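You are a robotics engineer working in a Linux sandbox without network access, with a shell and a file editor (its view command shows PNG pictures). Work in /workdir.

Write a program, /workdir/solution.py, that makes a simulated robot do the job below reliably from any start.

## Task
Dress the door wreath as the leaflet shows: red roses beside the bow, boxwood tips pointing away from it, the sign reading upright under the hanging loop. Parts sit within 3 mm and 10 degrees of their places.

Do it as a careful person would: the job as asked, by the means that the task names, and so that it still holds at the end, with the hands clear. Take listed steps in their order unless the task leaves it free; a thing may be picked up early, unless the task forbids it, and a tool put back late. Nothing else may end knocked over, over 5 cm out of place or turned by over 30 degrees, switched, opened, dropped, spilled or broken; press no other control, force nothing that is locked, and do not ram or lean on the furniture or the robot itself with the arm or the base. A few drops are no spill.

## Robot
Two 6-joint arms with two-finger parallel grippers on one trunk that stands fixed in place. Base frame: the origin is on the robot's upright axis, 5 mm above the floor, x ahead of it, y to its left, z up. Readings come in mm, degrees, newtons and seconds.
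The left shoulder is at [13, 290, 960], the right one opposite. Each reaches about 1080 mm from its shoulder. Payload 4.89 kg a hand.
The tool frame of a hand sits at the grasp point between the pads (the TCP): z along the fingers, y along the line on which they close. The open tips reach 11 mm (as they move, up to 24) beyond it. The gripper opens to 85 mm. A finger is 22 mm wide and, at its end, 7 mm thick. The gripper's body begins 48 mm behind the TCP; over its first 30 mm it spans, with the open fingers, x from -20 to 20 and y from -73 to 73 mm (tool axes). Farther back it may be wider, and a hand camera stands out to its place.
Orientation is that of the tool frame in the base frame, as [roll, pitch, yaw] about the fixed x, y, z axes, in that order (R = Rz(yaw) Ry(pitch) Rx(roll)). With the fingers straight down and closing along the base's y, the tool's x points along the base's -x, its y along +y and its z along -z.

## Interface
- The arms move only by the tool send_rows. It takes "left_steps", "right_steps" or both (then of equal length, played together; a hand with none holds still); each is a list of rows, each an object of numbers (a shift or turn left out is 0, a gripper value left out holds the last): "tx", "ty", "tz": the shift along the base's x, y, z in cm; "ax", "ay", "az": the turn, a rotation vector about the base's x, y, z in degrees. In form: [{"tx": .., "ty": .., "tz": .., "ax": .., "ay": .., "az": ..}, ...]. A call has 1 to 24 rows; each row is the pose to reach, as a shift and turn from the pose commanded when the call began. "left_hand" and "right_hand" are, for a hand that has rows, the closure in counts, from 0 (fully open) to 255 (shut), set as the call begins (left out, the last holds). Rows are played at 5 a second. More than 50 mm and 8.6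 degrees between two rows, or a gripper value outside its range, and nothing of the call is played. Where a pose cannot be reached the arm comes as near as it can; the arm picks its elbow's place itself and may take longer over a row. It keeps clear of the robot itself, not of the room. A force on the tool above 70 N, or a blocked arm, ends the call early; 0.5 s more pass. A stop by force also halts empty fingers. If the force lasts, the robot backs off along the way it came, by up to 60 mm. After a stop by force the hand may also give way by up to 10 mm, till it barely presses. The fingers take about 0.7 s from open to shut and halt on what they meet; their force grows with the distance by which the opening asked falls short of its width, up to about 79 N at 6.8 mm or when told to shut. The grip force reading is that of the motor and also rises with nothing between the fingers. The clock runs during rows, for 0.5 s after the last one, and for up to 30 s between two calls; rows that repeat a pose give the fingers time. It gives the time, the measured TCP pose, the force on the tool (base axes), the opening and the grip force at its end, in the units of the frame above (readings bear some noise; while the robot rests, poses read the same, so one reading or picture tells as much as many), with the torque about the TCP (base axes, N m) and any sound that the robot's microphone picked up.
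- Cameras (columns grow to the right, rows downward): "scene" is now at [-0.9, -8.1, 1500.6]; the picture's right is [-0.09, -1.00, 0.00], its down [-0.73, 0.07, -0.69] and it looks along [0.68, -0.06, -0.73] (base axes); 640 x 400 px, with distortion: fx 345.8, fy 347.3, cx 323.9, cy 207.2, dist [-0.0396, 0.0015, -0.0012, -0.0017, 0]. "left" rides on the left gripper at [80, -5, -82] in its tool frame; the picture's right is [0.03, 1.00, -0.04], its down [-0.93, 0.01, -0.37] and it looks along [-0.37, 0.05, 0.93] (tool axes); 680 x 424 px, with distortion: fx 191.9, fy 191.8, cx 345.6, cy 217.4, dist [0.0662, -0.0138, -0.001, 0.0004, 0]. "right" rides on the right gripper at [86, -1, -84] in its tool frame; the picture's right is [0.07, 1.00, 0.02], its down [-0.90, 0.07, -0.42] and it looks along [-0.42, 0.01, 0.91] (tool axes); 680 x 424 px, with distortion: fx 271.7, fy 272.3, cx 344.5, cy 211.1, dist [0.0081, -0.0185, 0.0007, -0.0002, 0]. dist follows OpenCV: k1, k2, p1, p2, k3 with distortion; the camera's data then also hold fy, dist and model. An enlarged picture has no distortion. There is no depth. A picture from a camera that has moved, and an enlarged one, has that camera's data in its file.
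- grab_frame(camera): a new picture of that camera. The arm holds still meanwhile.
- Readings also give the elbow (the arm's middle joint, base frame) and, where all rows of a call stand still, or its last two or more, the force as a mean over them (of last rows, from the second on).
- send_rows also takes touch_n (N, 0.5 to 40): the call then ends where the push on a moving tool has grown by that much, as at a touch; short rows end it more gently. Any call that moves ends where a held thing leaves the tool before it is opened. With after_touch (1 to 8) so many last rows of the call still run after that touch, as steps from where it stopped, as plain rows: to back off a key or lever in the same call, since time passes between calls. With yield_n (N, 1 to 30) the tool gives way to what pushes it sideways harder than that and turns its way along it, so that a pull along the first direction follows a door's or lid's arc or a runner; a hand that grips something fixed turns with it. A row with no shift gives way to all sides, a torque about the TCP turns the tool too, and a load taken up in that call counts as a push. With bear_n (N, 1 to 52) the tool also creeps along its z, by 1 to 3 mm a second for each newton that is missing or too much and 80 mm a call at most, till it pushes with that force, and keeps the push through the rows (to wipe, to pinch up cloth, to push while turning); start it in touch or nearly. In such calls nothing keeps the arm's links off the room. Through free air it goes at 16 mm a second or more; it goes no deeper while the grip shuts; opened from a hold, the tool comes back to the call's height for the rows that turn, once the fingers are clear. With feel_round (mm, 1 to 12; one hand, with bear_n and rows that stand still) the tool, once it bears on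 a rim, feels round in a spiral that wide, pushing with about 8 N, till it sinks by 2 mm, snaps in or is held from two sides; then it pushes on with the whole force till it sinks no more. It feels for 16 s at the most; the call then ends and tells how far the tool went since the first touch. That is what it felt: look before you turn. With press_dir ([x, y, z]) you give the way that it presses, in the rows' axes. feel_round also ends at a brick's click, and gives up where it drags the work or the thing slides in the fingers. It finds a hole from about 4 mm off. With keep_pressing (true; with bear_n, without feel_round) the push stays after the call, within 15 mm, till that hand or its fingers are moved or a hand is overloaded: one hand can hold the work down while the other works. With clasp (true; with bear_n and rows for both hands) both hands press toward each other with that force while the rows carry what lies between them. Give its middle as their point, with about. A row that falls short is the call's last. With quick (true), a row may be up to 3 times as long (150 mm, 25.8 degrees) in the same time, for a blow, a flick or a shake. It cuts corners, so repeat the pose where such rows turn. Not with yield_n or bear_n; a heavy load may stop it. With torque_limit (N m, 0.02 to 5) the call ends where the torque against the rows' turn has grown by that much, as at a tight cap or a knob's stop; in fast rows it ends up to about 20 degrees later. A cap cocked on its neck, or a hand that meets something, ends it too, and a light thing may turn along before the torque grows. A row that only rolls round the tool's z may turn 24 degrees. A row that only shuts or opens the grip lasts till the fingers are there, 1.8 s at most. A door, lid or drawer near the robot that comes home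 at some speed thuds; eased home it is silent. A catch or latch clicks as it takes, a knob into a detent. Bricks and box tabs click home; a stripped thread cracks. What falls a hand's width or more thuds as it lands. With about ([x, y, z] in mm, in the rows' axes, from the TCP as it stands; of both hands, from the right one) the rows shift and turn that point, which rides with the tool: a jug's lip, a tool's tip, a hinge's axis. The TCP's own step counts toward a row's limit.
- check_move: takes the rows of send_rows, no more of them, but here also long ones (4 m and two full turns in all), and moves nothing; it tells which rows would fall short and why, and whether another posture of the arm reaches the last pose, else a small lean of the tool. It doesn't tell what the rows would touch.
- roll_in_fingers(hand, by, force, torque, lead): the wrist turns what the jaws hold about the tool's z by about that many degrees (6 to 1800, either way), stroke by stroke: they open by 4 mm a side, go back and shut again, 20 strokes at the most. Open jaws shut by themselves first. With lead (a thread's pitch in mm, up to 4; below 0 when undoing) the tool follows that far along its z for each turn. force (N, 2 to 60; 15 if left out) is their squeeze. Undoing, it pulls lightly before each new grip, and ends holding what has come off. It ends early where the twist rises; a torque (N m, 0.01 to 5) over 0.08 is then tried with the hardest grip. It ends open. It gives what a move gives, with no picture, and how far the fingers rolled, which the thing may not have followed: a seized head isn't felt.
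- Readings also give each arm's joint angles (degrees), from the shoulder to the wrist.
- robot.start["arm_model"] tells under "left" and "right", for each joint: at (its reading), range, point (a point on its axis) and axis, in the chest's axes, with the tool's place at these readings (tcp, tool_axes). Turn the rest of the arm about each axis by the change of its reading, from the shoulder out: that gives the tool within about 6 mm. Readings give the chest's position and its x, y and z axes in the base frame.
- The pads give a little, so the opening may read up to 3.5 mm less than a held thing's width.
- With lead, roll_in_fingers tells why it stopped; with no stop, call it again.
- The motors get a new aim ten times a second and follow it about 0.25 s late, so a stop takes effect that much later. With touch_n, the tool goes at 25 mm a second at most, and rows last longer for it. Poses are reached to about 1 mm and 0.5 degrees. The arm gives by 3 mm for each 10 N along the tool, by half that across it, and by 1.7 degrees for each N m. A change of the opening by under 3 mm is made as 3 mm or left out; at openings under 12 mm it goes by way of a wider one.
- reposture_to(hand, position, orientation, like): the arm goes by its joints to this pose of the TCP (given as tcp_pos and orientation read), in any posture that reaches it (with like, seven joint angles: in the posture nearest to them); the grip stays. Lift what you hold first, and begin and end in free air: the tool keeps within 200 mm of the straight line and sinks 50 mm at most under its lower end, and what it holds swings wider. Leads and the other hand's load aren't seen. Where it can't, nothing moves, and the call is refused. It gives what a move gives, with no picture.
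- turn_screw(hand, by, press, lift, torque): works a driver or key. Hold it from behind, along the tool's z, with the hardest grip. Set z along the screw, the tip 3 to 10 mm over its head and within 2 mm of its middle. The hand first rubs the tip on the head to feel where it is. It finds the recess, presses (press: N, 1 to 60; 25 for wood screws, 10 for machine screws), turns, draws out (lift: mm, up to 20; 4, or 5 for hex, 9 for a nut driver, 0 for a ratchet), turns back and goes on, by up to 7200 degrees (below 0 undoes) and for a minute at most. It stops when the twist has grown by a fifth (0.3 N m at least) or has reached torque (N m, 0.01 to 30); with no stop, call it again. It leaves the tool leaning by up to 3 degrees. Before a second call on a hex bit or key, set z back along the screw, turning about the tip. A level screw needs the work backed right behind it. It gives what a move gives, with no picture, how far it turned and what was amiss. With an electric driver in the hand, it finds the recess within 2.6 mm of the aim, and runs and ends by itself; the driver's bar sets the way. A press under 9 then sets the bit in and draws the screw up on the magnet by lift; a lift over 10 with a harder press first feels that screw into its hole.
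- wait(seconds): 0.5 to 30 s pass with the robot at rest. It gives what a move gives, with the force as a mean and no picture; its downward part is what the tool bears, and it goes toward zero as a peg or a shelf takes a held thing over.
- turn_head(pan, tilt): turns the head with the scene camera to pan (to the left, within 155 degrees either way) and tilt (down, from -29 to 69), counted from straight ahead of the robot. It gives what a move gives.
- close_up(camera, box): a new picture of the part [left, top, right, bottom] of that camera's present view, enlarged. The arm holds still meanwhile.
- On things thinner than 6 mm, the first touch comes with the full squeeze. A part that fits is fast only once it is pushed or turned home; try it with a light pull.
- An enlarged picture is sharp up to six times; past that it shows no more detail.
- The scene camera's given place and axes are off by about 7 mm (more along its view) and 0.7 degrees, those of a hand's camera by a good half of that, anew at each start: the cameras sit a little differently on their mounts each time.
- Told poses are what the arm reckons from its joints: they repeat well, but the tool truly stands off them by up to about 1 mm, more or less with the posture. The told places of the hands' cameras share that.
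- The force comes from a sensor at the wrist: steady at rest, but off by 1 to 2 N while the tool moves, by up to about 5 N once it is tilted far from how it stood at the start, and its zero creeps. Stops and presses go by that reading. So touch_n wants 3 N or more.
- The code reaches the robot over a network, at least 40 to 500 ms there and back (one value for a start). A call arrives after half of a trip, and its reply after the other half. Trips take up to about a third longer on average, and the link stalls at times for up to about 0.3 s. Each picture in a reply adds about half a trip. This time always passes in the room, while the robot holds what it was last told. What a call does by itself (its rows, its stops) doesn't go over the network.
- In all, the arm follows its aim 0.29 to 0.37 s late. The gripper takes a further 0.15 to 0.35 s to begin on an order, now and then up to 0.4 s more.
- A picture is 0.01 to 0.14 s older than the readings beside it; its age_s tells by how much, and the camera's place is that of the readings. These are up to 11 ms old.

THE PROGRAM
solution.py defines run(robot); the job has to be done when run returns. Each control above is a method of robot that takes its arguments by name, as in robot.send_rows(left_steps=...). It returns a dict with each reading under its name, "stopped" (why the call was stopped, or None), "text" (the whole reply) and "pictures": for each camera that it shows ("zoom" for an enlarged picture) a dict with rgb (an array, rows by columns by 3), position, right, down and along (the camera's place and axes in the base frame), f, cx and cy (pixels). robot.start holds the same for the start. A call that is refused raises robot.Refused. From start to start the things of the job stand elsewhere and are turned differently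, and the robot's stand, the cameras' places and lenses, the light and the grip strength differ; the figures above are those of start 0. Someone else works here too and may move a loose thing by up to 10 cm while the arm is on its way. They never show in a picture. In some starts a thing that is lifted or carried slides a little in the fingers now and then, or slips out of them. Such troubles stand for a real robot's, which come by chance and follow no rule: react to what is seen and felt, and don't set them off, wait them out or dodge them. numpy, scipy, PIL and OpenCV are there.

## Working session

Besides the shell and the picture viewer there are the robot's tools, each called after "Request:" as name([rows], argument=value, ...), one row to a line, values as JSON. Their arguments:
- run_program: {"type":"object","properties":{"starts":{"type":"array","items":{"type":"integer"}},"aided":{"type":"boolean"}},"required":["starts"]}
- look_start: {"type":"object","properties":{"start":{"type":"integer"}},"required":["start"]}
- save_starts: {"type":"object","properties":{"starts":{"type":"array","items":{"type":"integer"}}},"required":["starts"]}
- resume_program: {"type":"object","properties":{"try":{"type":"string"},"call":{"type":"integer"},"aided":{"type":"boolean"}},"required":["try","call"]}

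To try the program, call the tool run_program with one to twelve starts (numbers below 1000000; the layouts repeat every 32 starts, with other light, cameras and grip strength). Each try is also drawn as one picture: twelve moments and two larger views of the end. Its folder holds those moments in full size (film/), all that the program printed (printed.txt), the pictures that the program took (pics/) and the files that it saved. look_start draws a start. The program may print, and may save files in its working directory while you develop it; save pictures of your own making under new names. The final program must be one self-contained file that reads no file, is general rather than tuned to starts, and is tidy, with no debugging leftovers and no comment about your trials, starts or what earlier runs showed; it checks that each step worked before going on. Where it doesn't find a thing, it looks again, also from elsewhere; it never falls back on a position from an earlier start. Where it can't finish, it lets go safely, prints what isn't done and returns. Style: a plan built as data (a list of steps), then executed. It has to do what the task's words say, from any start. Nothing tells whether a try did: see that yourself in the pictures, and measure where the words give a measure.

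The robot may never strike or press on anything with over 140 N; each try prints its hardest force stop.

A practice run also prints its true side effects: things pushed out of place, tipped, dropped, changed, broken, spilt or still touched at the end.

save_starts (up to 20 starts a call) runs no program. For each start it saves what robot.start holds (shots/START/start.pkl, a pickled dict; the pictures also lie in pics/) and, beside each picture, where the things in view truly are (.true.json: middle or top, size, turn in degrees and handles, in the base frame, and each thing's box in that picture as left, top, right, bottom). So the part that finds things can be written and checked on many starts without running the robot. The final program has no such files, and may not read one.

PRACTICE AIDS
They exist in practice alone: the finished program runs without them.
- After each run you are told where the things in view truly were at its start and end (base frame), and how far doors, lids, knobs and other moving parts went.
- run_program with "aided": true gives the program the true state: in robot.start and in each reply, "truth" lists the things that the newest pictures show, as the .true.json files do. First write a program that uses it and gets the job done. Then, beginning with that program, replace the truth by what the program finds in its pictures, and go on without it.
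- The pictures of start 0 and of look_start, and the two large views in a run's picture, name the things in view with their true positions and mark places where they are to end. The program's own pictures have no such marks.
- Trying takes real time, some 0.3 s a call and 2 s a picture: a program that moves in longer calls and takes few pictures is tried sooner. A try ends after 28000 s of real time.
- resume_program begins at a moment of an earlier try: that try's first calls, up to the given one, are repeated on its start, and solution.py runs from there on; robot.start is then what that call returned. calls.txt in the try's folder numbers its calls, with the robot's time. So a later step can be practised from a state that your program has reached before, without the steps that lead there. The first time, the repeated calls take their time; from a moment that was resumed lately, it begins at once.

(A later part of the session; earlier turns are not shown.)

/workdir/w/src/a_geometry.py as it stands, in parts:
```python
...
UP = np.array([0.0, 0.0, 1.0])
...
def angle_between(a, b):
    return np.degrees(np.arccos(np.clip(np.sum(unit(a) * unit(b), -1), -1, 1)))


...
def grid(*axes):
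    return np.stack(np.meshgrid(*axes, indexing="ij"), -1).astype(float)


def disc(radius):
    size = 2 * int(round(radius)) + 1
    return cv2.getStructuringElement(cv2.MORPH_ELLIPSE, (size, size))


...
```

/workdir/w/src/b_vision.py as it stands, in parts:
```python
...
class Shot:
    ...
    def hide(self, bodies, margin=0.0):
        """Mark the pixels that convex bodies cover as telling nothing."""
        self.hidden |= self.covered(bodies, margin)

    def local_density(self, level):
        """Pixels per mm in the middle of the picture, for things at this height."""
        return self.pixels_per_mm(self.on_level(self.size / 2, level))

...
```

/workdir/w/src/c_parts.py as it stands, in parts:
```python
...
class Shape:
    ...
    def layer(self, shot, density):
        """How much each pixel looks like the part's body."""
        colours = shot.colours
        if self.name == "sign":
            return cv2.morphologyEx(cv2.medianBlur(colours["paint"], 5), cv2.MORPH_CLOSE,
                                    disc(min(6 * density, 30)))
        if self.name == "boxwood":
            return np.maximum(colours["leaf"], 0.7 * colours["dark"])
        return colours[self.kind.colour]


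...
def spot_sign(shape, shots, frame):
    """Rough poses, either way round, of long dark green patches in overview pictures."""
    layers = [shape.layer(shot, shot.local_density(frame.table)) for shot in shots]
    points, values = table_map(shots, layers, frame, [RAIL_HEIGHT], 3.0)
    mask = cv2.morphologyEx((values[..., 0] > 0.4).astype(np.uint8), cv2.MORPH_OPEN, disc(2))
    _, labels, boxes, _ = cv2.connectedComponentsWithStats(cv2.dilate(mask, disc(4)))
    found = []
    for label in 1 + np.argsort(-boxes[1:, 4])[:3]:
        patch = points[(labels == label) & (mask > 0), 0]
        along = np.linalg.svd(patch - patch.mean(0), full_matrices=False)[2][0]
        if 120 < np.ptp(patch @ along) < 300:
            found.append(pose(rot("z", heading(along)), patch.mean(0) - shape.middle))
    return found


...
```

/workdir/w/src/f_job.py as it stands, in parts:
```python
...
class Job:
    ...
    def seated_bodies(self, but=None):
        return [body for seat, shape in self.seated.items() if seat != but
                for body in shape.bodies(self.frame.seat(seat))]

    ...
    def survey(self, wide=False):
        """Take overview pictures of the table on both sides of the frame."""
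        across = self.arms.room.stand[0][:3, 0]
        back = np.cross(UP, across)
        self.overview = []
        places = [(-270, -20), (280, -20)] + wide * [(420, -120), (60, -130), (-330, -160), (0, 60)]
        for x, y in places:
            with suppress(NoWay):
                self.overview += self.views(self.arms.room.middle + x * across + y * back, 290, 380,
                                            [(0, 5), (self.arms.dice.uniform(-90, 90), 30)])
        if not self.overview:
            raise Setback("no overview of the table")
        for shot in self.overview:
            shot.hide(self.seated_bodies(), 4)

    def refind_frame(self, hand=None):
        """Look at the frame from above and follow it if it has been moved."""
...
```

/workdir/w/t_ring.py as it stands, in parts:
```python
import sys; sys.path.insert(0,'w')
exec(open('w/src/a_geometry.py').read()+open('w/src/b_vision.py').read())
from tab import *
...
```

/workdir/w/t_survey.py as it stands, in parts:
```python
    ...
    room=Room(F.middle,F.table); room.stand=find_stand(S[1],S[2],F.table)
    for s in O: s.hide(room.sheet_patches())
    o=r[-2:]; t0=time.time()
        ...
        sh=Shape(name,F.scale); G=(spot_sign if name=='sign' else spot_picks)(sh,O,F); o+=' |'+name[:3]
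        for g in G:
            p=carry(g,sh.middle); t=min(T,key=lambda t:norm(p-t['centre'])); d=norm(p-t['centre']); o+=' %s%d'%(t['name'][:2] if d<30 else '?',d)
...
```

View /workdir/w/a.png

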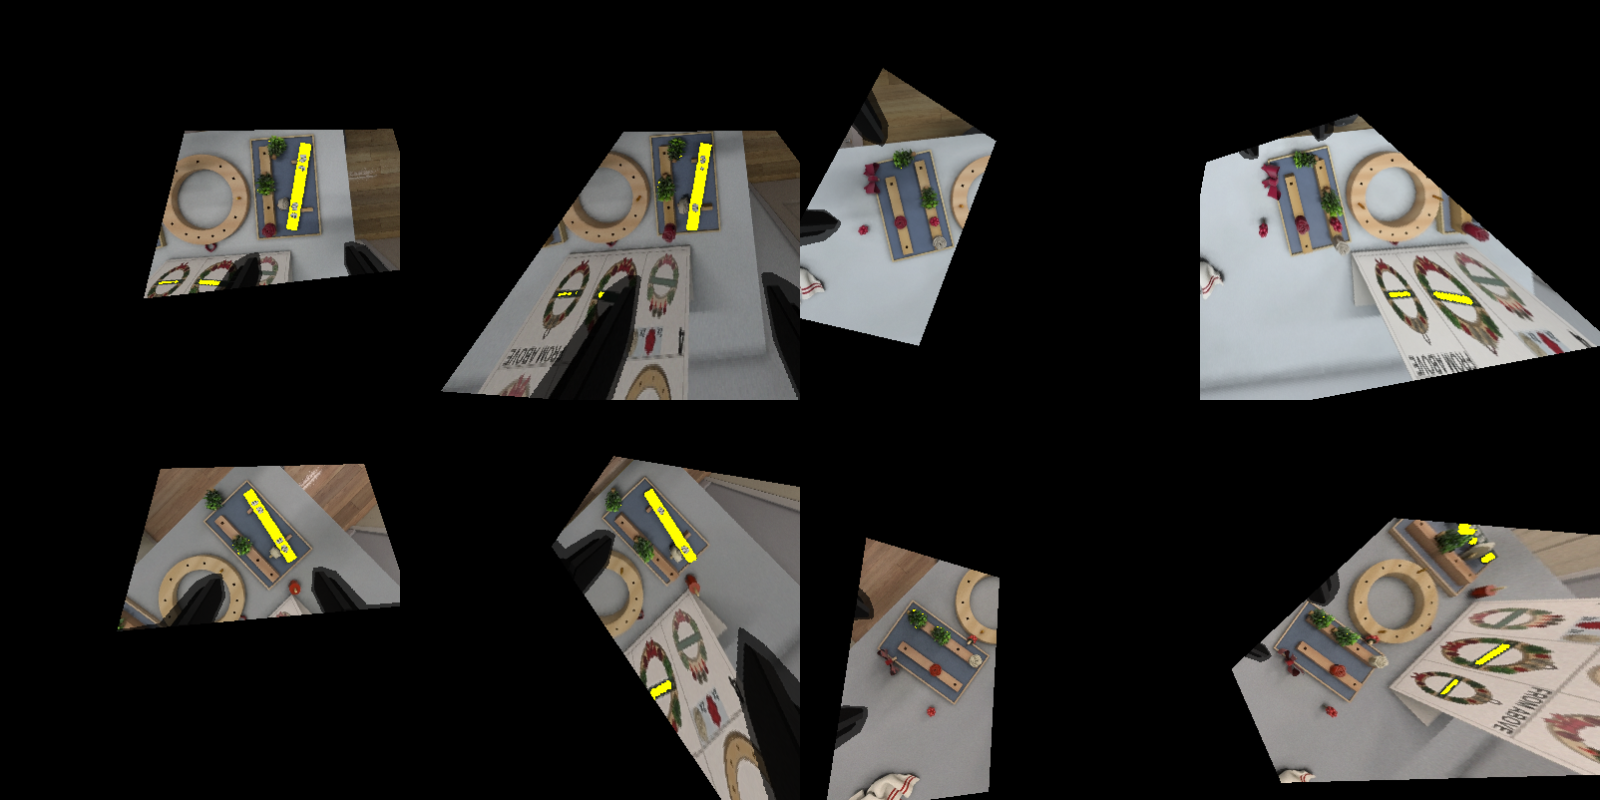

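```bash
cd /workdir; python3 - <<'E'
p='w/src/c_parts.py'; s=open(p).read()
s=s.replace('''    mask = cv2.morphologyEx((values[..., 0] > 0.4).astype(np.uint8), cv2.MORPH_OPEN, disc(2))
''','''    mask = cv2.morphologyEx((values[..., 0] > 0.4).astype(np.uint8), cv2.MORPH_CLOSE, disc(4))
    mask = cv2.morphologyEx(mask, cv2.MORPH_OPEN, disc(2))
''').replace("disc(min(6 * density, 30))","disc(min(9 * density, 30))")
open(p,'w').write(s)
p='w/src/b_vision.py'; s=open(p).read()
s=s.replace('''    def local_density(''','''    def hide_horizon(self):
        """Hide the pixels that see the table too flat to tell much."""
        rays = self.rays(grid(*map(np.arange, self.size)))
        self.hidden |= (angle_between(rays, -UP).T > 56).astype(np.uint8)

    def local_density(''')
open(p,'w').write(s)
p='w/src/f_job.py'; s=open(p).read()
s=s.replace("            shot.hide(self.seated_bodies(), 4)\n","            shot.hide(self.seated_bodies(), 4)\n            shot.hide_horizon()\n")
open(p,'w').write(s)
E
sed -i 's/s.hide(room.sheet_patches())/s.hide(room.sheet_patches()); s.hide_horizon()/; s/for g in G:/for g in G[:dict(boxwood=5,bow=2,berry=0).get(name,3)]:/' w/t_survey.py; python3 w/t_survey.py
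```

```text
18 |red re11 re4 ?34 |cre cr2 cr17 ?124 |ber |box bo16 bo22 bo15 bo8 |bow ve4 re15 |sig we0 [1 0 1] 51 0 1.0
27 |red re10 be6 ve12 |cre cr5 ?188 cr19 |ber |box bo15 bo13 bo11 bo11 |bow re21 ve15 |sig we0 [ 0 -1 -2] -51 0 0.9
32 |red re9 ve24 ve28 |cre cr10 ?163 ?187 |ber |box bo15 bo9 bo8 bo21 ?40 |bow ve4 re12 |sig we0 [0 0 0] 54 0 0.9
t1 |red re8 ?30 ?30 |cre cr1 cr1 ?108 |ber |box bo13 bo11 bo11 bo14 |bow ve5 re20 |sig we1 [ 0  0 -2] 54 0 0.9
14 |red re8 re8 be2 |cre cr10 ?150 ?184 |ber |box bo13 bo8 bo11 bo14 |bow ve13 re11 |sig we1 [ 1  0 -1] -54 0 0.9
19 |red re10 re4 ?30 |cre cr10 ?157 ?201 |ber |box bo11 bo9 bo13 bo11 |bow ve12 re12 |sig we0 [0 0 0] 53 0 0.9
t2 |red re8 ?34 ?31 |cre cr10 cr5 ?198 |ber |box bo8 bo19 bo13 bo7 |bow ve7 re13 |sig we2 [ 0  0 -2] -37 0 0.9
20 |red re7 re2 ?33 |cre cr9 cr13 ?194 |ber |box bo13 bo7 bo21 |bow ve10 re14 |sig we3 [0 0 0] 49 0 0.9
24 |red re9 re16 ?37 |cre cr1 cr10 ?165 |ber |box bo12 bo13 bo14 bo14 |bow ve11 re21 |sig we0 [ 0  0 -4] -37 0 1.0
25 |red re8 ?33 re11 |cre cr12 cr23 cr5 |ber |box bo11 bo13 bo14 bo16 |bow ve8 re15 |sig we0 [-1 -1 -4] -44 0 0.9
28 |red re10 ?34 ve27 |cre cr11 cr15 cr22 |ber |box bo9 bo15 bo8 bo7 |bow ve4 re20 |sig we1 [-2 -1 -2] 59 0 0.9
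39 |red re8 ?32 ve28 |cre cr12 ?205 ?168 |ber |box bo8 bo13 bo15 bo12 ?39 |bow ve2 re24 |sig we0 [ 0  0 -4] -41 0 0.9
t5 |red re4 re17 ?33 |cre cr11 cr11 ?177 |ber |box bo16 bo12 bo17 bo3 |bow ve6 re16 |sig we1 [ 0  0 -1] 54 0 0.9
t6 |red re6 ve29 be4 |cre cr17 cr20 ?162 |ber |box bo11 bo10 bo14 bo13 |bow ve7 be27 |sig we0 [ 0  0 -1] -54 0 0.9
63 |red re5 re3 ?31 |cre cr1 cr12 ?181 |ber |box bo12 bo13 bo12 bo19 |bow ve7 re25 |sig we1 [ 0  0 -2] -52 0 0.9
```

```bash
cd /workdir; ls -la w w/src; wc -l w/src/*.py; cat w/build.sh; cat w/dev_short.py w/dev_full.py
```

```text
w:
total 4240
drwxr-xr-x 3 agent agent    4096 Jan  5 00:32 .
drwxr-xr-x 8 agent agent    4096 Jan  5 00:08 ..
-rw-r--r-- 1 agent agent  730627 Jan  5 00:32 a.png
-rw-r--r-- 1 agent agent 1058837 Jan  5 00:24 b.png
-rwxr-xr-x 1 agent agent     186 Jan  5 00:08 build.sh
-rw-r--r-- 1 agent agent   57518 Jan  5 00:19 cases.pkl
-rw-r--r-- 1 agent agent    3203 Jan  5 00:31 data.py
-rw-r--r-- 1 agent agent    1903 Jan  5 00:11 dev_collect.py
-rw-r--r-- 1 agent agent       1 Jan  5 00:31 dev_full.py
-rw-r--r-- 1 agent agent      10 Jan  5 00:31 dev_short.py
-rw-r--r-- 1 agent agent    3442 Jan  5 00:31 devbase.py
-rw-r--r-- 1 agent agent   10004 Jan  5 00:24 fits_boxwood.pkl
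-rw-r--r-- 1 agent agent   13993 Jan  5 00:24 fits_cream.pkl
-rw-r--r-- 1 agent agent    2178 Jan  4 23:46 lib0.py
-rw-r--r-- 1 agent agent    5227 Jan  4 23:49 lib1.py
-rw-r--r-- 1 agent agent 2351889 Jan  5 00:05 m1.png
-rw-r--r-- 1 agent agent     899 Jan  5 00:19 mkcases.py
-rw-r--r-- 1 agent agent    2343 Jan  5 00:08 mock0.py
-rw-r--r-- 1 agent agent     364 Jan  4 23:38 mont.py
-rw-r--r-- 1 agent agent    3066 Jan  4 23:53 ring0.py
-rw-r--r-- 1 agent agent    2911 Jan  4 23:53 ring1.py
drwxr-xr-x 2 agent agent    4096 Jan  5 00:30 src
-rw-r--r-- 1 agent agent    1753 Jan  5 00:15 t_col.py
-rw-r--r-- 1 agent agent     910 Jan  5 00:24 t_fit.py
-rw-r--r-- 1 agent agent    2314 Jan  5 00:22 t_learn.py
-rw-r--r-- 1 agent agent    1111 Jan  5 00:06 t_ring.py
-rw-r--r-- 1 agent agent    1375 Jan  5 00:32 t_survey.py
-rw-r--r-- 1 agent agent     697 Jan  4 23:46 tab.py
-rw-r--r-- 1 agent agent     545 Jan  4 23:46 tab2.py
-rw-r--r-- 1 agent agent     849 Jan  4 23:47 tile.py

w/src:
total 116
drwxr-xr-x 2 agent agent  4096 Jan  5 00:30 .
drwxr-xr-x 3 agent agent  4096 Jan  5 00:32 ..
-rw-r--r-- 1 agent agent 11363 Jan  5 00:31 a_geometry.py
-rw-r--r-- 1 agent agent 16109 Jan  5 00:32 b_vision.py
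-rw-r--r-- 1 agent agent 19308 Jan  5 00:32 c_parts.py
-rw-r--r-- 1 agent agent 16812 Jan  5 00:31 d_motion.py
-rw-r--r-- 1 agent agent 14375 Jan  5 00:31 e_grasp.py
-rw-r--r-- 1 agent agent 23625 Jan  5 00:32 f_job.py
   275 w/src/a_geometry.py
   344 w/src/b_vision.py
   377 w/src/c_parts.py
   329 w/src/d_motion.py
   260 w/src/e_grasp.py
   472 w/src/f_job.py
  2057 total
#!/bin/bash
cd /workdir
if [ -n "$1" ]; then cat w/src/*.py w/devbase.py "$@" > solution.py; else cat w/src/*.py > solution.py; fi
python3 -m py_compile solution.py && wc -l solution.py
LIMIT=420
```

```bash
cd /workdir; cat w/src/a_geometry.py
```

```text
"""Dress the door wreath as its leaflet shows.

The hand cameras are first calibrated on the holes of the wreath frame. Each part is then found
from several sides, picked up, measured in the fingers by the other hand's camera and lowered
into its place by feel. A pick that lies too far over is first laid down more upright.
Lengths are in mm, angles in degrees, poses are 4 x 4 matrices.
"""
from contextlib import suppress
from copy import copy
from dataclasses import dataclass
from functools import cached_property
from itertools import product
from operator import itemgetter

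import cv2
import numpy as np
from scipy import ndimage
from scipy.optimize import least_squares, minimize
from scipy.spatial import ConvexHull
from scipy.spatial.transform import Rotation

# ------------------------------------------------------------------------------------ the plan


# Proportions of the kit; all of them are multiplied by the scale measured on the frame.
HOLE_CIRCLE, INNER_RADIUS, OUTER_RADIUS, FRAME_HEIGHT = 108.0, 87.0, 128.5, 17.0
PEG_X, PEG_Y, PEG_HEIGHT = 107.75, 7.2, 14.0
SIGN_LENGTH, SIGN_WIDTH, SIGN_THICKNESS = 243.0, 31.0, 7.8
LETTERS = [(-91, -66), (-57, -41), (-32, -17), (-10, 9), (17, 37), (45, 65), (75, 91)]
STEM_LENGTH, STEM_WIDTH = 13.9, 6.9
FELT_HEIGHT, RAIL_HEIGHT = 9.5, 22.5

CLUTTER_HEIGHT = 55.0  # the hands travel above this, clear of what lies on the table
DESK_HEIGHT = 760.0  # a usual desk, only to aim the first look; the true height is measured


@dataclass(frozen=True)
class Seat:
    """A place on the frame: the kind of part it takes, its angle from the frame's x axis (y points
    to the hanging loop), the turn of that part and the distance from the frame's middle."""
    name: str
    kind: str
    angle: float
    turn: float = 0.0
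    radius: float = HOLE_CIRCLE


PLAN = [
    {"do": "find_frame", "says": "find the wreath frame"},
    {"do": "find_leaflet", "says": "find the leaflet's stand"},
    {"do": "calibrate", "says": "calibrate the hand cameras"},
    {"do": "fit_parts", "says": "put the sign on its pegs", "seats": [
        Seat("sign", "sign", 90.0, radius=PEG_Y)]},
    {"do": "fit_parts", "says": "fit the bow", "seats": [
        Seat("bow", "bow", 270.0)]},
    {"do": "fit_parts", "says": "fit the red roses beside the bow", "seats": [
        Seat("left red rose", "red", 234.65),
        Seat("right red rose", "red", 305.35)]},
    {"do": "fit_parts", "says": "fit the boxwood, tips away from the bow", "seats": [
        Seat("lower left boxwood", "boxwood", 207.5, 117.5),
        Seat("lower right boxwood", "boxwood", 332.5, 62.5),
        Seat("upper left boxwood", "boxwood", 146.5, 56.5),
        Seat("upper right boxwood", "boxwood", 33.5, 123.5)]},
    {"do": "fit_parts", "says": "fit the berries", "seats": [
        Seat("left berries", "berry", 120.0),
        Seat("right berries", "berry", 60.0)]},
    {"do": "fit_parts", "says": "fit the cream roses by the loop", "seats": [
        Seat("left cream rose", "cream", 100.7),
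        Seat("right cream rose", "cream", 79.3)]},
    {"do": "check_wreath", "says": "check the finished wreath"},
]
SEATS = [seat for step in PLAN for seat in step.get("seats", [])]
HOLES = [seat for seat in SEATS if seat.kind != "sign"]


class Setback(Exception):
    """A move or a measurement did not work out; the step may be tried anew."""


class NoWay(Setback):
    """An arm cannot get where it is wanted; nothing has been touched."""


# ------------------------------------------------------------------------------------ geometry

UP = np.array([0.0, 0.0, 1.0])
TOOL_DOWN = np.diag([-1.0, 1.0, -1.0])
inv = np.linalg.inv


def norm(v):
    return np.linalg.norm(v, axis=-1)


def unit(v):
    v = np.asarray(v, float)
    return v / np.maximum(norm(v), 1e-9)[..., None]


def rot(axes, angles):
    angles = np.asarray(angles, float)
    if len(axes) == 1 and angles.ndim == 1:
        angles = angles[:, None]
    return Rotation.from_euler(axes, angles, degrees=True).as_matrix()


def turn(vector):
    return Rotation.from_rotvec(vector, degrees=True).as_matrix()


def turn_between(a, b):
    """The rotation vector, in the outer frame, that takes pose a to pose b."""
    change = b[..., :3, :3] @ np.swapaxes(a[..., :3, :3], -1, -2)
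    return Rotation.from_matrix(change).as_rotvec(degrees=True)


def angle_between(a, b):
    return np.degrees(np.arccos(np.clip(np.sum(unit(a) * unit(b), -1), -1, 1)))


def heading(v):
    return np.degrees(np.arctan2(v[..., 1], v[..., 0]))


def direction(azimuth, slant):
    """The unit vector that leans from the vertical by slant, toward azimuth."""
    a, s = np.broadcast_arrays(np.radians(azimuth), np.radians(slant))
    return np.stack([np.sin(s) * np.cos(a), np.sin(s) * np.sin(a), np.cos(s)], -1)


def pose(axes=np.eye(3), at=(0, 0, 0)):
    axes, at = np.asarray(axes, float), np.asarray(at, float)
    out = np.zeros(np.broadcast_shapes(axes.shape[:-2], at.shape[:-1]) + (4, 4))
    out[..., :3, :3], out[..., :3, 3], out[..., 3, 3] = axes, at, 1
    return out


def nudge(v):
    """The pose of a rotation vector followed by a shift."""
    return pose(turn(v[..., :3]), v[..., 3:6])


def swing(a, b):
    """The least rotation that takes direction a to direction b."""
    axis = unit(np.cross(a, b) + np.cross(a, (1e-7, 2e-7, 0)))
    return turn(axis * angle_between(a, b)[..., None])


def righted(frame):
    """A pose, turned about its origin till its z points up."""
    return pose(swing(frame[..., :3, 2], UP) @ frame[..., :3, :3], frame[..., :3, 3])


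def shifted(frame, by):
    return pose(frame[..., :3, :3], frame[..., :3, 3] + by)


def carry(frame, points):
    """Points given in a frame (or in each of many), expressed in the outer frame."""
    points = np.asarray(points, float)
    if points.ndim == 1:
        return frame[..., :3, :3] @ points + frame[..., :3, 3]
    return points @ np.swapaxes(frame[..., :3, :3], -1, -2) + frame[..., None, :3, 3]


def grid(*axes):
    return np.stack(np.meshgrid(*axes, indexing="ij"), -1).astype(float)


def disc(radius):
    size = 2 * int(round(radius)) + 1
    return cv2.getStructuringElement(cv2.MORPH_ELLIPSE, (size, size))


def planar_fit(model, seen, scaled=False):
    """The level pose (and scale) that best lays model points onto seen points."""
    a, b = model[:, 0] + 1j * model[:, 1], seen[:, 0] + 1j * seen[:, 1]
    factor = np.vdot(a - a.mean(), b - b.mean()) / np.vdot(a - a.mean(), a - a.mean())
    if not scaled:
        factor /= abs(factor)
    at = b.mean() - factor * a.mean()
    height = np.mean(seen[:, 2] - model[:, 2])
    return pose(rot("z", np.angle(factor, deg=True)), [at.real, at.imag, height]), abs(factor)


# ------------------------------------------------------------------------------------ the arms

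SIDE = {"left": 1, "right": -1}
OTHER = {"left": "right", "right": "left"}
UPPER_ARM, FOREARM, WRIST_OFFSET, WRIST_LINK, HAND_LENGTH = 425.0, 392.2, 134.0, 100.0, 242.0
FULL_OPENING = 85.0


def shoulder(hand):
    return np.array([60.0, 420.0 * SIDE[hand], 960.0])


def posture(hand, tools):
    """Arm angles (heading, shoulder, elbow, wrist pitch, lean, roll) for tool poses, and whether
    each lies well inside the joints' ranges and away from the singular postures."""
    tools = tools.reshape(-1, 4, 4)
    wrist = tools[:, :3, 3] - HAND_LENGTH * tools[:, :3, 2] - shoulder(hand)
    out = np.maximum(norm(wrist[:, :2]), WRIST_OFFSET + 1)
    facing = heading(wrist) + SIDE[hand] * np.degrees(np.arcsin(WRIST_OFFSET / out))
    m = rot("z", -facing) @ tools[:, :3, :3] @ TOOL_DOWN
    pitch = np.arctan2(m[:, 0, 2], m[:, 2, 2])
    lean = -np.arcsin(np.clip(m[:, 1, 2], -1, 1))
    roll = np.arctan2(m[:, 1, 0], m[:, 1, 1])
    x = np.sqrt(out ** 2 - WRIST_OFFSET ** 2) - WRIST_LINK * np.cos(pitch)
    z = wrist[:, 2] + WRIST_LINK * np.sin(pitch)
    cosine = (x * x + z * z - UPPER_ARM ** 2 - FOREARM ** 2) / (2 * UPPER_ARM * FOREARM)
    elbow = np.arccos(np.clip(cosine, -1, 1))
    lift = np.arctan2(x, z) - np.arctan2(FOREARM * np.sin(elbow),
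                                         UPPER_ARM + FOREARM * np.cos(elbow))
    q = np.column_stack([facing, np.degrees([lift, elbow, pitch, lean, roll]).T])
    fine = ((q[:, 2] > 16) & (q[:, 2] < 152) & (x > 140) & (abs(q[:, 3]) < 80)
            & (abs(q[:, 4]) < 66) & (abs(q[:, 5]) < 171))
    return q, fine


def arm_links(hand, q):
    """Tool poses for arm angles, and balls (middles, radii) that cover the arm's links."""
    ahead, aside = direction(q[:, 0], 90), SIDE[hand] * direction(q[:, 0] - 90, 90)
    root = shoulder(hand) + 0 * ahead
    elbow = root + UPPER_ARM * direction(q[:, 0], q[:, 1])
    cuff = elbow + FOREARM * direction(q[:, 0], q[:, 1] + q[:, 2])
    link = direction(q[:, 0], 90 + q[:, 3])
    bend = cuff + WRIST_OFFSET * aside
    axes = rot("z", q[:, 0]) @ rot("YXZ", q[:, 3:]) @ TOOL_DOWN
    tools = pose(axes, bend + WRIST_LINK * link + HAND_LENGTH * axes[:, :, 2])
    rods = [(root, root + 150 * aside, 75, 2), (root + 138 * aside, elbow + 138 * aside, 65, 5),
            (elbow, cuff, 50, 7), (cuff - 20 * aside, bend, 44, 3),
            (bend - 25 * link, bend + 50 * link, 46, 2)]
    middles = [a + (b - a) * t for a, b, _, n in rods for t in np.linspace(0, 1, n)]
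    return tools, np.stack(middles, 1), np.array([r for _, _, r, n in rods for _ in range(n)])


def tip_reach(opening):
    """How far the fingertips stand beyond the TCP at this opening."""
    return np.sqrt(57.0 ** 2 - (opening / 2 - 6.2) ** 2) - 33.0


def finger_balls(opening):
    tip, half = tip_reach(opening), opening / 2
    one = [(0, half + 4, tip - 9, 13), (0, half + 8, tip - 29, 14), (0, half + 14, tip - 48, 17)]
    return np.array([(x, side * y, z, r) for side in (1, -1) for x, y, z, r in one])


def body_balls(opening):
    """Balls (x, y, z, radius in the tool frame) over the knuckles, palm, wrist and camera."""
    knuckles = [(0, side * y, z, r) for side in (1, -1)
                for y, z, r in [(opening / 4 + 33, -48, 22), (48, -75, 25)]]
    return np.array(knuckles + [(0, 0, -72, 26), (0, 0, -105, 41), (0, 0, -140, 42),
                                (0, 0, -180, 42), (0, 0, -225, 45), (0, 0, -265, 46),
                                (87, 0, -94, 30), (55, 0, -118, 26)], float)


def finger_points(opening):
    """Points on the surface of both fingers, in the tool frame."""
    tip, half = tip_reach(opening), opening / 2
    sections = [(0, 10.5, 7), (7, 11, 12), (14, 11, 14), (24, 11, 14), (36, 11, 16), (48, 14, 27)]
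    return np.array([(x * wide, side * (half + y * thick), tip - back)
                     for back, wide, thick in sections for side in (1, -1)
                     for x, y in product((-1, 0, 1), (0, 1))])


def gripper_blocks(tool, opening):
    """Convex bodies that make up the fingers and the palm."""
    tip, half = tip_reach(opening), opening / 2
    sections = [(tip, 11, half, half + 7), (tip - 7, 11, half, half + 15),
                (tip - 38, 11, half, half + 16), (tip - 46, 20, half, half + 28), (-80, 20, 6, 73)]
    blocks = [[(x * wide, side * y, z) for z, wide, *ys in pair for x in (1, -1) for y in ys]
              for pair in zip(sections, sections[1:]) for side in (1, -1)]
    blocks.append(list(product((-20, 20), (-25, 25), (-46, -80))))
    return [carry(tool, corners) for corners in blocks]
```

```bash
cd /workdir; cat w/src/b_vision.py
```

```text
# ------------------------------------------------------------------------------------ pictures


@dataclass
class Tint:
    """How a camera renders the grey table, and how warm the plywood looks beside it."""
    grey: tuple = (1.0, 1.0, 1.0)
    wood: float = 0.2


def ramp(value, none, full):
    return np.clip((value - none) / (full - none), 0, 1)


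def band(value, a, b, c, d):
    return np.minimum(ramp(value, a, b), ramp(value, d, c))


class Shot:
    """A picture with its camera's pose and lens."""

    def __init__(self, camera, data, correction=np.eye(4), tint=Tint()):
        self.camera, self.rgb, self.tint = camera, np.asarray(data["rgb"], np.uint8), tint
        axes = np.column_stack([data["right"], data["down"], data["along"]])
        self.told = pose(Rotation.from_matrix(axes).as_matrix(), data["position"])
        self.pose = self.told @ correction
        self.focal = np.array([data["f"], data.get("fy", data["f"])], float)
        self.middle = np.array([data["cx"], data["cy"]], float)
        self.bulge = np.asarray(data.get("dist", (0, 0)), float)[:2]
        self.size = np.array(self.rgb.shape[1::-1])
        self.hidden = np.zeros(self.rgb.shape[:2], np.uint8)
        self.screened = self.unchanged = np.zeros_like(self.hidden)

    def project(self, points):
        local = (np.asarray(points, float) - self.pose[:3, 3]) @ self.pose[:3, :3]
        flat = local[..., :2] / np.maximum(local[..., 2:], 1.0)
        if self.bulge.any():
            r2 = np.minimum(np.sum(flat * flat, -1, keepdims=True), 4.0)
            flat = flat * (1 + self.bulge[0] * r2 + self.bulge[1] * r2 * r2)
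        return flat * self.focal + self.middle

    def rays(self, pixels):
        flat = (np.asarray(pixels, float) - self.middle) / self.focal
        return unit(np.concatenate([flat, np.ones_like(flat[..., :1])], -1) @ self.pose[:3, :3].T)

    def on_level(self, pixels, height):
        rays = self.rays(pixels)
        return self.pose[:3, 3] + rays * (height - self.pose[2, 3]) / np.minimum(rays[..., 2:], -1e-3)

    def pixels_per_mm(self, point):
        return self.focal[0] / max((point - self.pose[:3, 3]) @ self.pose[:3, 2], 1.0)

    def sample(self, layer, points, outside=0):
        """The values of a picture-sized layer at the pixels where points appear."""
        u, v = np.moveaxis(np.rint(self.project(points)).astype(np.int64), -1, 0)
        inside = (u >= 0) & (v >= 0) & (u < self.size[0]) & (v < self.size[1])
        values = layer[v * inside, u * inside]
        values[~inside] = outside
        return values

    def sees(self, points):
        return self.sample(self.hidden, points, outside=1) == 0

    def outline(self, points):
        return cv2.convexHull(np.rint(np.clip(self.project(points), -2e4, 2e4)).astype(np.int32))

    def covered(self, bodies, margin=0.0):
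        """A mask of the pixels within so many mm of convex bodies, each given by its corners."""
        mask = np.zeros_like(self.hidden)
        for corners in bodies:
            if ((corners - self.pose[:3, 3]) @ self.pose[:3, 2]).min() > 1:
                outline = self.outline(corners)
                rim = min(2 * margin * self.pixels_per_mm(corners.mean(0)), 200)
                cv2.fillConvexPoly(mask, outline, 1)
                cv2.polylines(mask, [outline], True, 1, int(rim) + 1)
        return mask

    def hide(self, bodies, margin=0.0):
        """Mark the pixels that convex bodies cover as telling nothing."""
        self.hidden |= self.covered(bodies, margin)

    def hide_horizon(self):
        """Hide the pixels that see the table too flat to tell much."""
        rays = self.rays(grid(*map(np.arange, self.size)))
        self.hidden |= (angle_between(rays, -UP).T > 56).astype(np.uint8)

    def local_density(self, level):
        """Pixels per mm in the middle of the picture, for things at this height."""
        return self.pixels_per_mm(self.on_level(self.size / 2, level))

    def compare(self, backdrop):
        """Note which pixels look as in an earlier picture from the same place."""
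        ratio = np.log((self.smooth + 8) / (backdrop.smooth + 8))
        self.unchanged = ramp(abs(ratio - np.median(ratio, (0, 1))).max(2), 0.16, 0.08)

    @cached_property
    def smooth(self):
        return cv2.GaussianBlur((self.rgb / self.tint.grey).astype(np.float32), (0, 0), 0.9)

    @cached_property
    def warmth(self):
        red, blue = self.smooth[..., 0], self.smooth[..., 2]
        return (red - blue) / (red + blue + 12)

    @cached_property
    def colours(self):
        """For each material, how much each pixel looks like it, from 0 to 1."""
        hue, saturation, value = cv2.split(cv2.cvtColor(self.smooth, cv2.COLOR_RGB2HSV))
        hue, vivid = (hue + 90) % 360 - 90, saturation * value / (value + 8)
        light, woodiness = value / np.median(value), self.warmth / self.tint.wood
        tan = band(hue, 12, 20, 55, 68)
        return {
            "red": band(hue, -40, -25, 10, 17) * ramp(vivid, 0.2, 0.36),
            "leaf": band(hue, 60, 75, 122, 135) * ramp(vivid, 0.1, 0.24),
            "cream": (band(hue, 5, 18, 58, 75) * ramp(self.warmth, 0.02, 0.045)
                      * ramp(woodiness, 0.88, 0.68) * ramp(light, 0.2, 0.4)),
            "wood": tan * ramp(woodiness, 0.55, 0.85),
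            "paint": band(hue, 120, 132, 175, 190) * ramp(vivid, 0.05, 0.11) * ramp(light, 1.3, 1.0),
            "felt": band(hue, 180, 195, 245, 265) * ramp(vivid, 0.04, 0.1),
            "dark": ramp(light, 0.36, 0.2),
            "grey": ramp(vivid, 0.085, 0.05) * ramp(light, 0.2, 0.36),
        }

    @cached_property
    def grain(self):
        """The strength of fine detail round each pixel."""
        shade = np.log(self.smooth.max(2) + 12)
        return abs(shade - cv2.GaussianBlur(shade, (0, 0), 2.5))


def triangulate(origins, rays):
    """The points nearest to bundles of rays (the views along the first axis)."""
    across = np.eye(3) - rays[..., :, None] * rays[..., None, :]
    origins = origins.reshape((len(origins),) + (1,) * (rays.ndim - 2) + (3, 1))
    return np.linalg.solve(across.sum(0) + 1e-9 * np.eye(3), (across @ origins).sum(0))[..., 0]


# ------------------------------------------------------------------------------------ the frame


class Frame:
    """The wreath frame: origin in the middle of its top face, y toward the hanging loop."""

    def __init__(self, where, scale):
        self.pose, self.scale = where, scale

    @property
    def middle(self):
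        return self.pose[:3, 3]

    @property
    def table(self):
        return self.pose[2, 3] - FRAME_HEIGHT * self.scale

    def seat(self, seat):
        return self.pose @ pose(rot("z", seat.turn), self.scale * hole_pattern([seat])[0])


def hole_pattern(seats):
    return np.array([seat.radius * direction(seat.angle, 90) for seat in seats]).reshape(-1, 3)


def find_ring(shot, around, reach, scale=1.0):
    """The most ring-like patch of plywood around a point: (score, middle)."""
    cell = 4.0
    steps = np.arange(-reach - 160, reach + 160, cell)
    points = grid(steps, steps, [0])[:, :, 0] + around
    seen = shot.sees(points).astype(np.float32)
    warm = np.clip(shot.sample(shot.warmth, points), -0.05, 0.2) * seen
    offsets = grid(np.arange(-160, 161, cell), np.arange(-160, 161, cell))
    radius, sector = norm(offsets) / scale, (heading(offsets) % 360) // 45

    def mean_over(mask):
        kernel = (mask / mask.sum()).astype(np.float32)
        share = cv2.filter2D(seen, -1, kernel, borderType=cv2.BORDER_CONSTANT)
        total = cv2.filter2D(warm, -1, kernel, borderType=cv2.BORDER_CONSTANT)
        return np.where(share > 0.4, total / np.maximum(share, 0.4), np.nan)

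    score = 0
    for s in range(8):
        wood, inside, outside = (mean_over((sector == s) & (radius > a) & (radius < b))
                                 for a, b in [(92, 124), (50, 78), (138, 150)])
        score = score + np.clip(np.nan_to_num(wood - np.maximum(inside, outside)), -0.03, 0.15) / 8
    score = cv2.GaussianBlur(score, (0, 0), 1.5)
    best = np.unravel_index(np.argmax(score), score.shape)
    return score[best], points[best]


def find_holes(shot, height):
    """The pixels of the dark spots that plywood surrounds."""
    density = shot.local_density(height)
    wood = shot.smooth[..., 0] - 0.7 * shot.smooth[..., 2]
    size = 2 * int(8 * density) + 1
    around = cv2.morphologyEx(wood, cv2.MORPH_CLOSE, np.ones((size, size), np.uint8))
    count, labels, boxes, _ = cv2.connectedComponentsWithStats(
        (wood < 0.55 * around).astype(np.uint8))
    found = []
    for label, (x, y, w, h, area) in enumerate(boxes):
        if (not 6 < area / density ** 2 < 160 or area < 5 or min(x, y) < 5
                or x + w > shot.size[0] - 5 or y + h > shot.size[1] - 5):
            continue
        window = np.s_[y - 4:y + h + 4, x - 4:x + w + 4]
        spot = (labels[window] == label).astype(np.uint8)
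        core = cv2.dilate(spot, disc(2))
        rim = cv2.dilate(spot, disc(4)) > core
        level = np.median(wood[window][rim])
        if (np.median(shot.warmth[window][rim]) < 0.06 or shot.hidden[window].any()
                or np.percentile(wood[window][rim], 4) < 0.7 * level):
            continue
        weight = np.clip((0.8 - wood[window] / level) / 0.45, 0, 1) * core
        if weight.sum() > 2:
            found.append(np.array(ndimage.center_of_mass(weight))[::-1] + (x - 4, y - 4))
    return np.array(found).reshape(-1, 2)


def match_holes(shot, height, seats, scales=(0.85, 1.18)):
    """Lay the pattern of open holes over those seen: (frame, seat numbers, pixels) or None."""
    pixels = find_holes(shot, height)
    if len(pixels) < 5:
        return None
    points, pattern = shot.on_level(pixels, height), hole_pattern(seats)
    seen, model = points[:, 0] + 1j * points[:, 1], pattern[:, 0] + 1j * pattern[:, 1]
    i, j, a, b = np.array([pair + slots for pair in zip(*np.triu_indices(len(seen), 1))
                           for slots in product(range(len(model)), repeat=2)
                           if abs(model[slots[0]] - model[slots[1]]) > 90]).T
    factor = (seen[i] - seen[j]) / (model[a] - model[b])
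    fair = (abs(factor) > scales[0]) & (abs(factor) < scales[1])
    if not fair.any():
        return None
    laid = seen[i[fair], None] + factor[fair, None] * (model - model[a[fair], None])
    gaps = abs(laid[:, :, None] - seen)
    gaps = gaps[np.argmin(np.minimum(gaps.min(2), 3.5).sum(1))]
    numbers = np.flatnonzero(gaps.min(1) < 3.0)
    if len(numbers) < 5:
        return None
    spots = gaps.argmin(1)[numbers]
    return Frame(*planar_fit(pattern[numbers], points[spots], scaled=True)), numbers, pixels[spots]


def follow_holes(shot, frame, seats, slack=5.0):
    """The frame, moved onto the open holes that show near their expected places, and where each
    of these holes was seen."""
    seen = shot.on_level(find_holes(shot, frame.middle[2]), frame.middle[2])
    pattern = frame.scale * hole_pattern(seats)
    if not len(seen) or not len(pattern):
        return frame, {}
    misses = seen - carry(frame.pose, pattern)[:, None]
    numbers = np.flatnonzero(norm(misses).min(1) < slack)
    if not len(numbers):
        return frame, {}
    spots = norm(misses).argmin(1)[numbers]
    if norm(np.ptp(pattern[numbers], axis=0)) > 35:
        where, _ = planar_fit(pattern[numbers], seen[spots])
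    else:
        where = shifted(frame.pose, misses[numbers, spots].mean(0))
    return Frame(where, frame.scale), {seats[n]: seen[spot] for n, spot in zip(numbers, spots)}


def regain_frame(shot, frame, open_holes):
    """Find the frame again after it has been moved, or None."""
    score, middle = find_ring(shot, frame.middle, 140, frame.scale)
    seen = shot.on_level(find_holes(shot, middle[2]), middle[2])
    if score < 0.02 or not len(seen) or not open_holes:
        return None
    twists = np.arange(-60.0, 61.0)
    poses = pose(rot("z", twists) @ frame.pose[:3, :3], middle)
    gaps = norm(carry(poses, frame.scale * hole_pattern(open_holes))[:, :, None] - seen).min(2)
    best = np.argmin(np.minimum(gaps, 10).sum(1) + abs(twists) / 20)
    frame, holes = follow_holes(shot, Frame(poses[best], frame.scale), open_holes, slack=9.0)
    return frame if holes else None


def measure_tint(shots, frame):
    """A camera's tint, from its untinted pictures of the bare frame."""
    def colours(radii, height):
        ring = direction(np.arange(0, 360, 5), 90)
        points = carry(frame.pose, frame.scale * np.vstack([r * ring + height * UP for r in radii]))
        return np.vstack([shot.sample(shot.smooth, points)[shot.sees(points)] for shot in shots])

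    table = colours((15, 30, 45), -FRAME_HEIGHT) + 1
    grey = np.median(table / table[:, 1:2], axis=0)
    red, _, blue = (colours((96, 120), 0) / grey).T
    return Tint(grey, np.median((red - blue) / (red + blue + 12)))


def adjust_cameras(sightings, frame):
    """Solve for how each hand camera truly sits, from (shot, hole numbers, pixels) triples.
    Gives (corrections, frame, mean miss in mm)."""
    pattern = hole_pattern(HOLES)

    def unpack(v):
        return ({"left": nudge(v[:6]), "right": nudge(v[6:12])},
                Frame(pose(rot("z", v[18]), v[15:18]), v[19] / 100))

    def misses(v):
        corrections, frame = unpack(v)
        out = [v[:12] * np.tile([0.4, 0.4, 0.4, 0.04, 0.04, 0.02], 2), 0.5 * v[12:15]]
        for shot, numbers, pixels in sightings:
            holes = carry(frame.pose, frame.scale * pattern[numbers]) + SIDE[shot.camera] * v[12:15]
            local = carry(inv(shot.told @ corrections[shot.camera]), holes)
            out.append((local[:, :2] - (pixels - shot.middle) / shot.focal * local[:, 2:]).ravel())
        return np.concatenate(out)

    start = np.r_[np.zeros(15), frame.middle, heading(frame.pose[:3, 0]), 100 * frame.scale]
    solved = least_squares(misses, least_squares(misses, start).x, loss="soft_l1", f_scale=0.4)
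    return (*unpack(solved.x), np.mean(abs(solved.fun[15:])))


def find_stand(first, second, table):
    """The leaning sheet that two pictures show above the table: (pose, half width, length).
    The pose's origin is the middle of the sheet's foot, y runs up the sheet, z is its normal."""
    sift = cv2.SIFT_create(contrastThreshold=0.02)
    (spots_a, marks_a), (spots_b, marks_b) = (
        sift.detectAndCompute(cv2.cvtColor(shot.rgb, cv2.COLOR_RGB2GRAY), 1 - shot.hidden)
        for shot in (first, second))
    if min(len(spots_a), len(spots_b)) < 30:
        return None
    pairs = [best for best, runner_up in cv2.BFMatcher().knnMatch(marks_a, marks_b, k=2)
             if best.distance < 0.8 * runner_up.distance]
    pixels_a = np.array([spots_a[pair.queryIdx].pt for pair in pairs]).reshape(-1, 2)
    pixels_b = np.array([spots_b[pair.trainIdx].pt for pair in pairs]).reshape(-1, 2)
    points = triangulate(np.array([first.pose[:3, 3], second.pose[:3, 3]]),
                         np.array([first.rays(pixels_a), second.rays(pixels_b)]))
    points = points[(norm(first.project(points) - pixels_a) < 3)
                    & (points[:, 2] > table + CLUTTER_HEIGHT) & (points[:, 2] < table + 320)]
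    if len(points) < 30:
        return None
    a, b, c = points[np.random.default_rng(0).integers(len(points), size=(3, 400))]
    normals = unit(np.cross(b - a, c - a))
    close = abs(points @ normals.T - np.sum(a * normals, 1)) < 5
    points = points[close[:, np.argmax(close.sum(0) * (norm(normals[:, :2]) > 0.5))]]
    if len(points) < 30:
        return None
    normal = np.linalg.svd(points - points.mean(0), full_matrices=False)[2][2]
    normal *= np.sign(normal[2])
    across = unit(np.cross(UP, normal))
    sheet = pose(np.column_stack([across, np.cross(normal, across), normal]), points.mean(0))
    local = np.sort(carry(inv(sheet), points), axis=0)
    low, high = local[1], local[-2]
    foot = (table - sheet[2, 3]) / sheet[2, 1]
    return (sheet @ pose(at=[(low[0] + high[0]) / 2, foot, 0]),
            max((high[0] - low[0]) / 2 + 25, 215), max(high[1] - foot + 25, 310))
```

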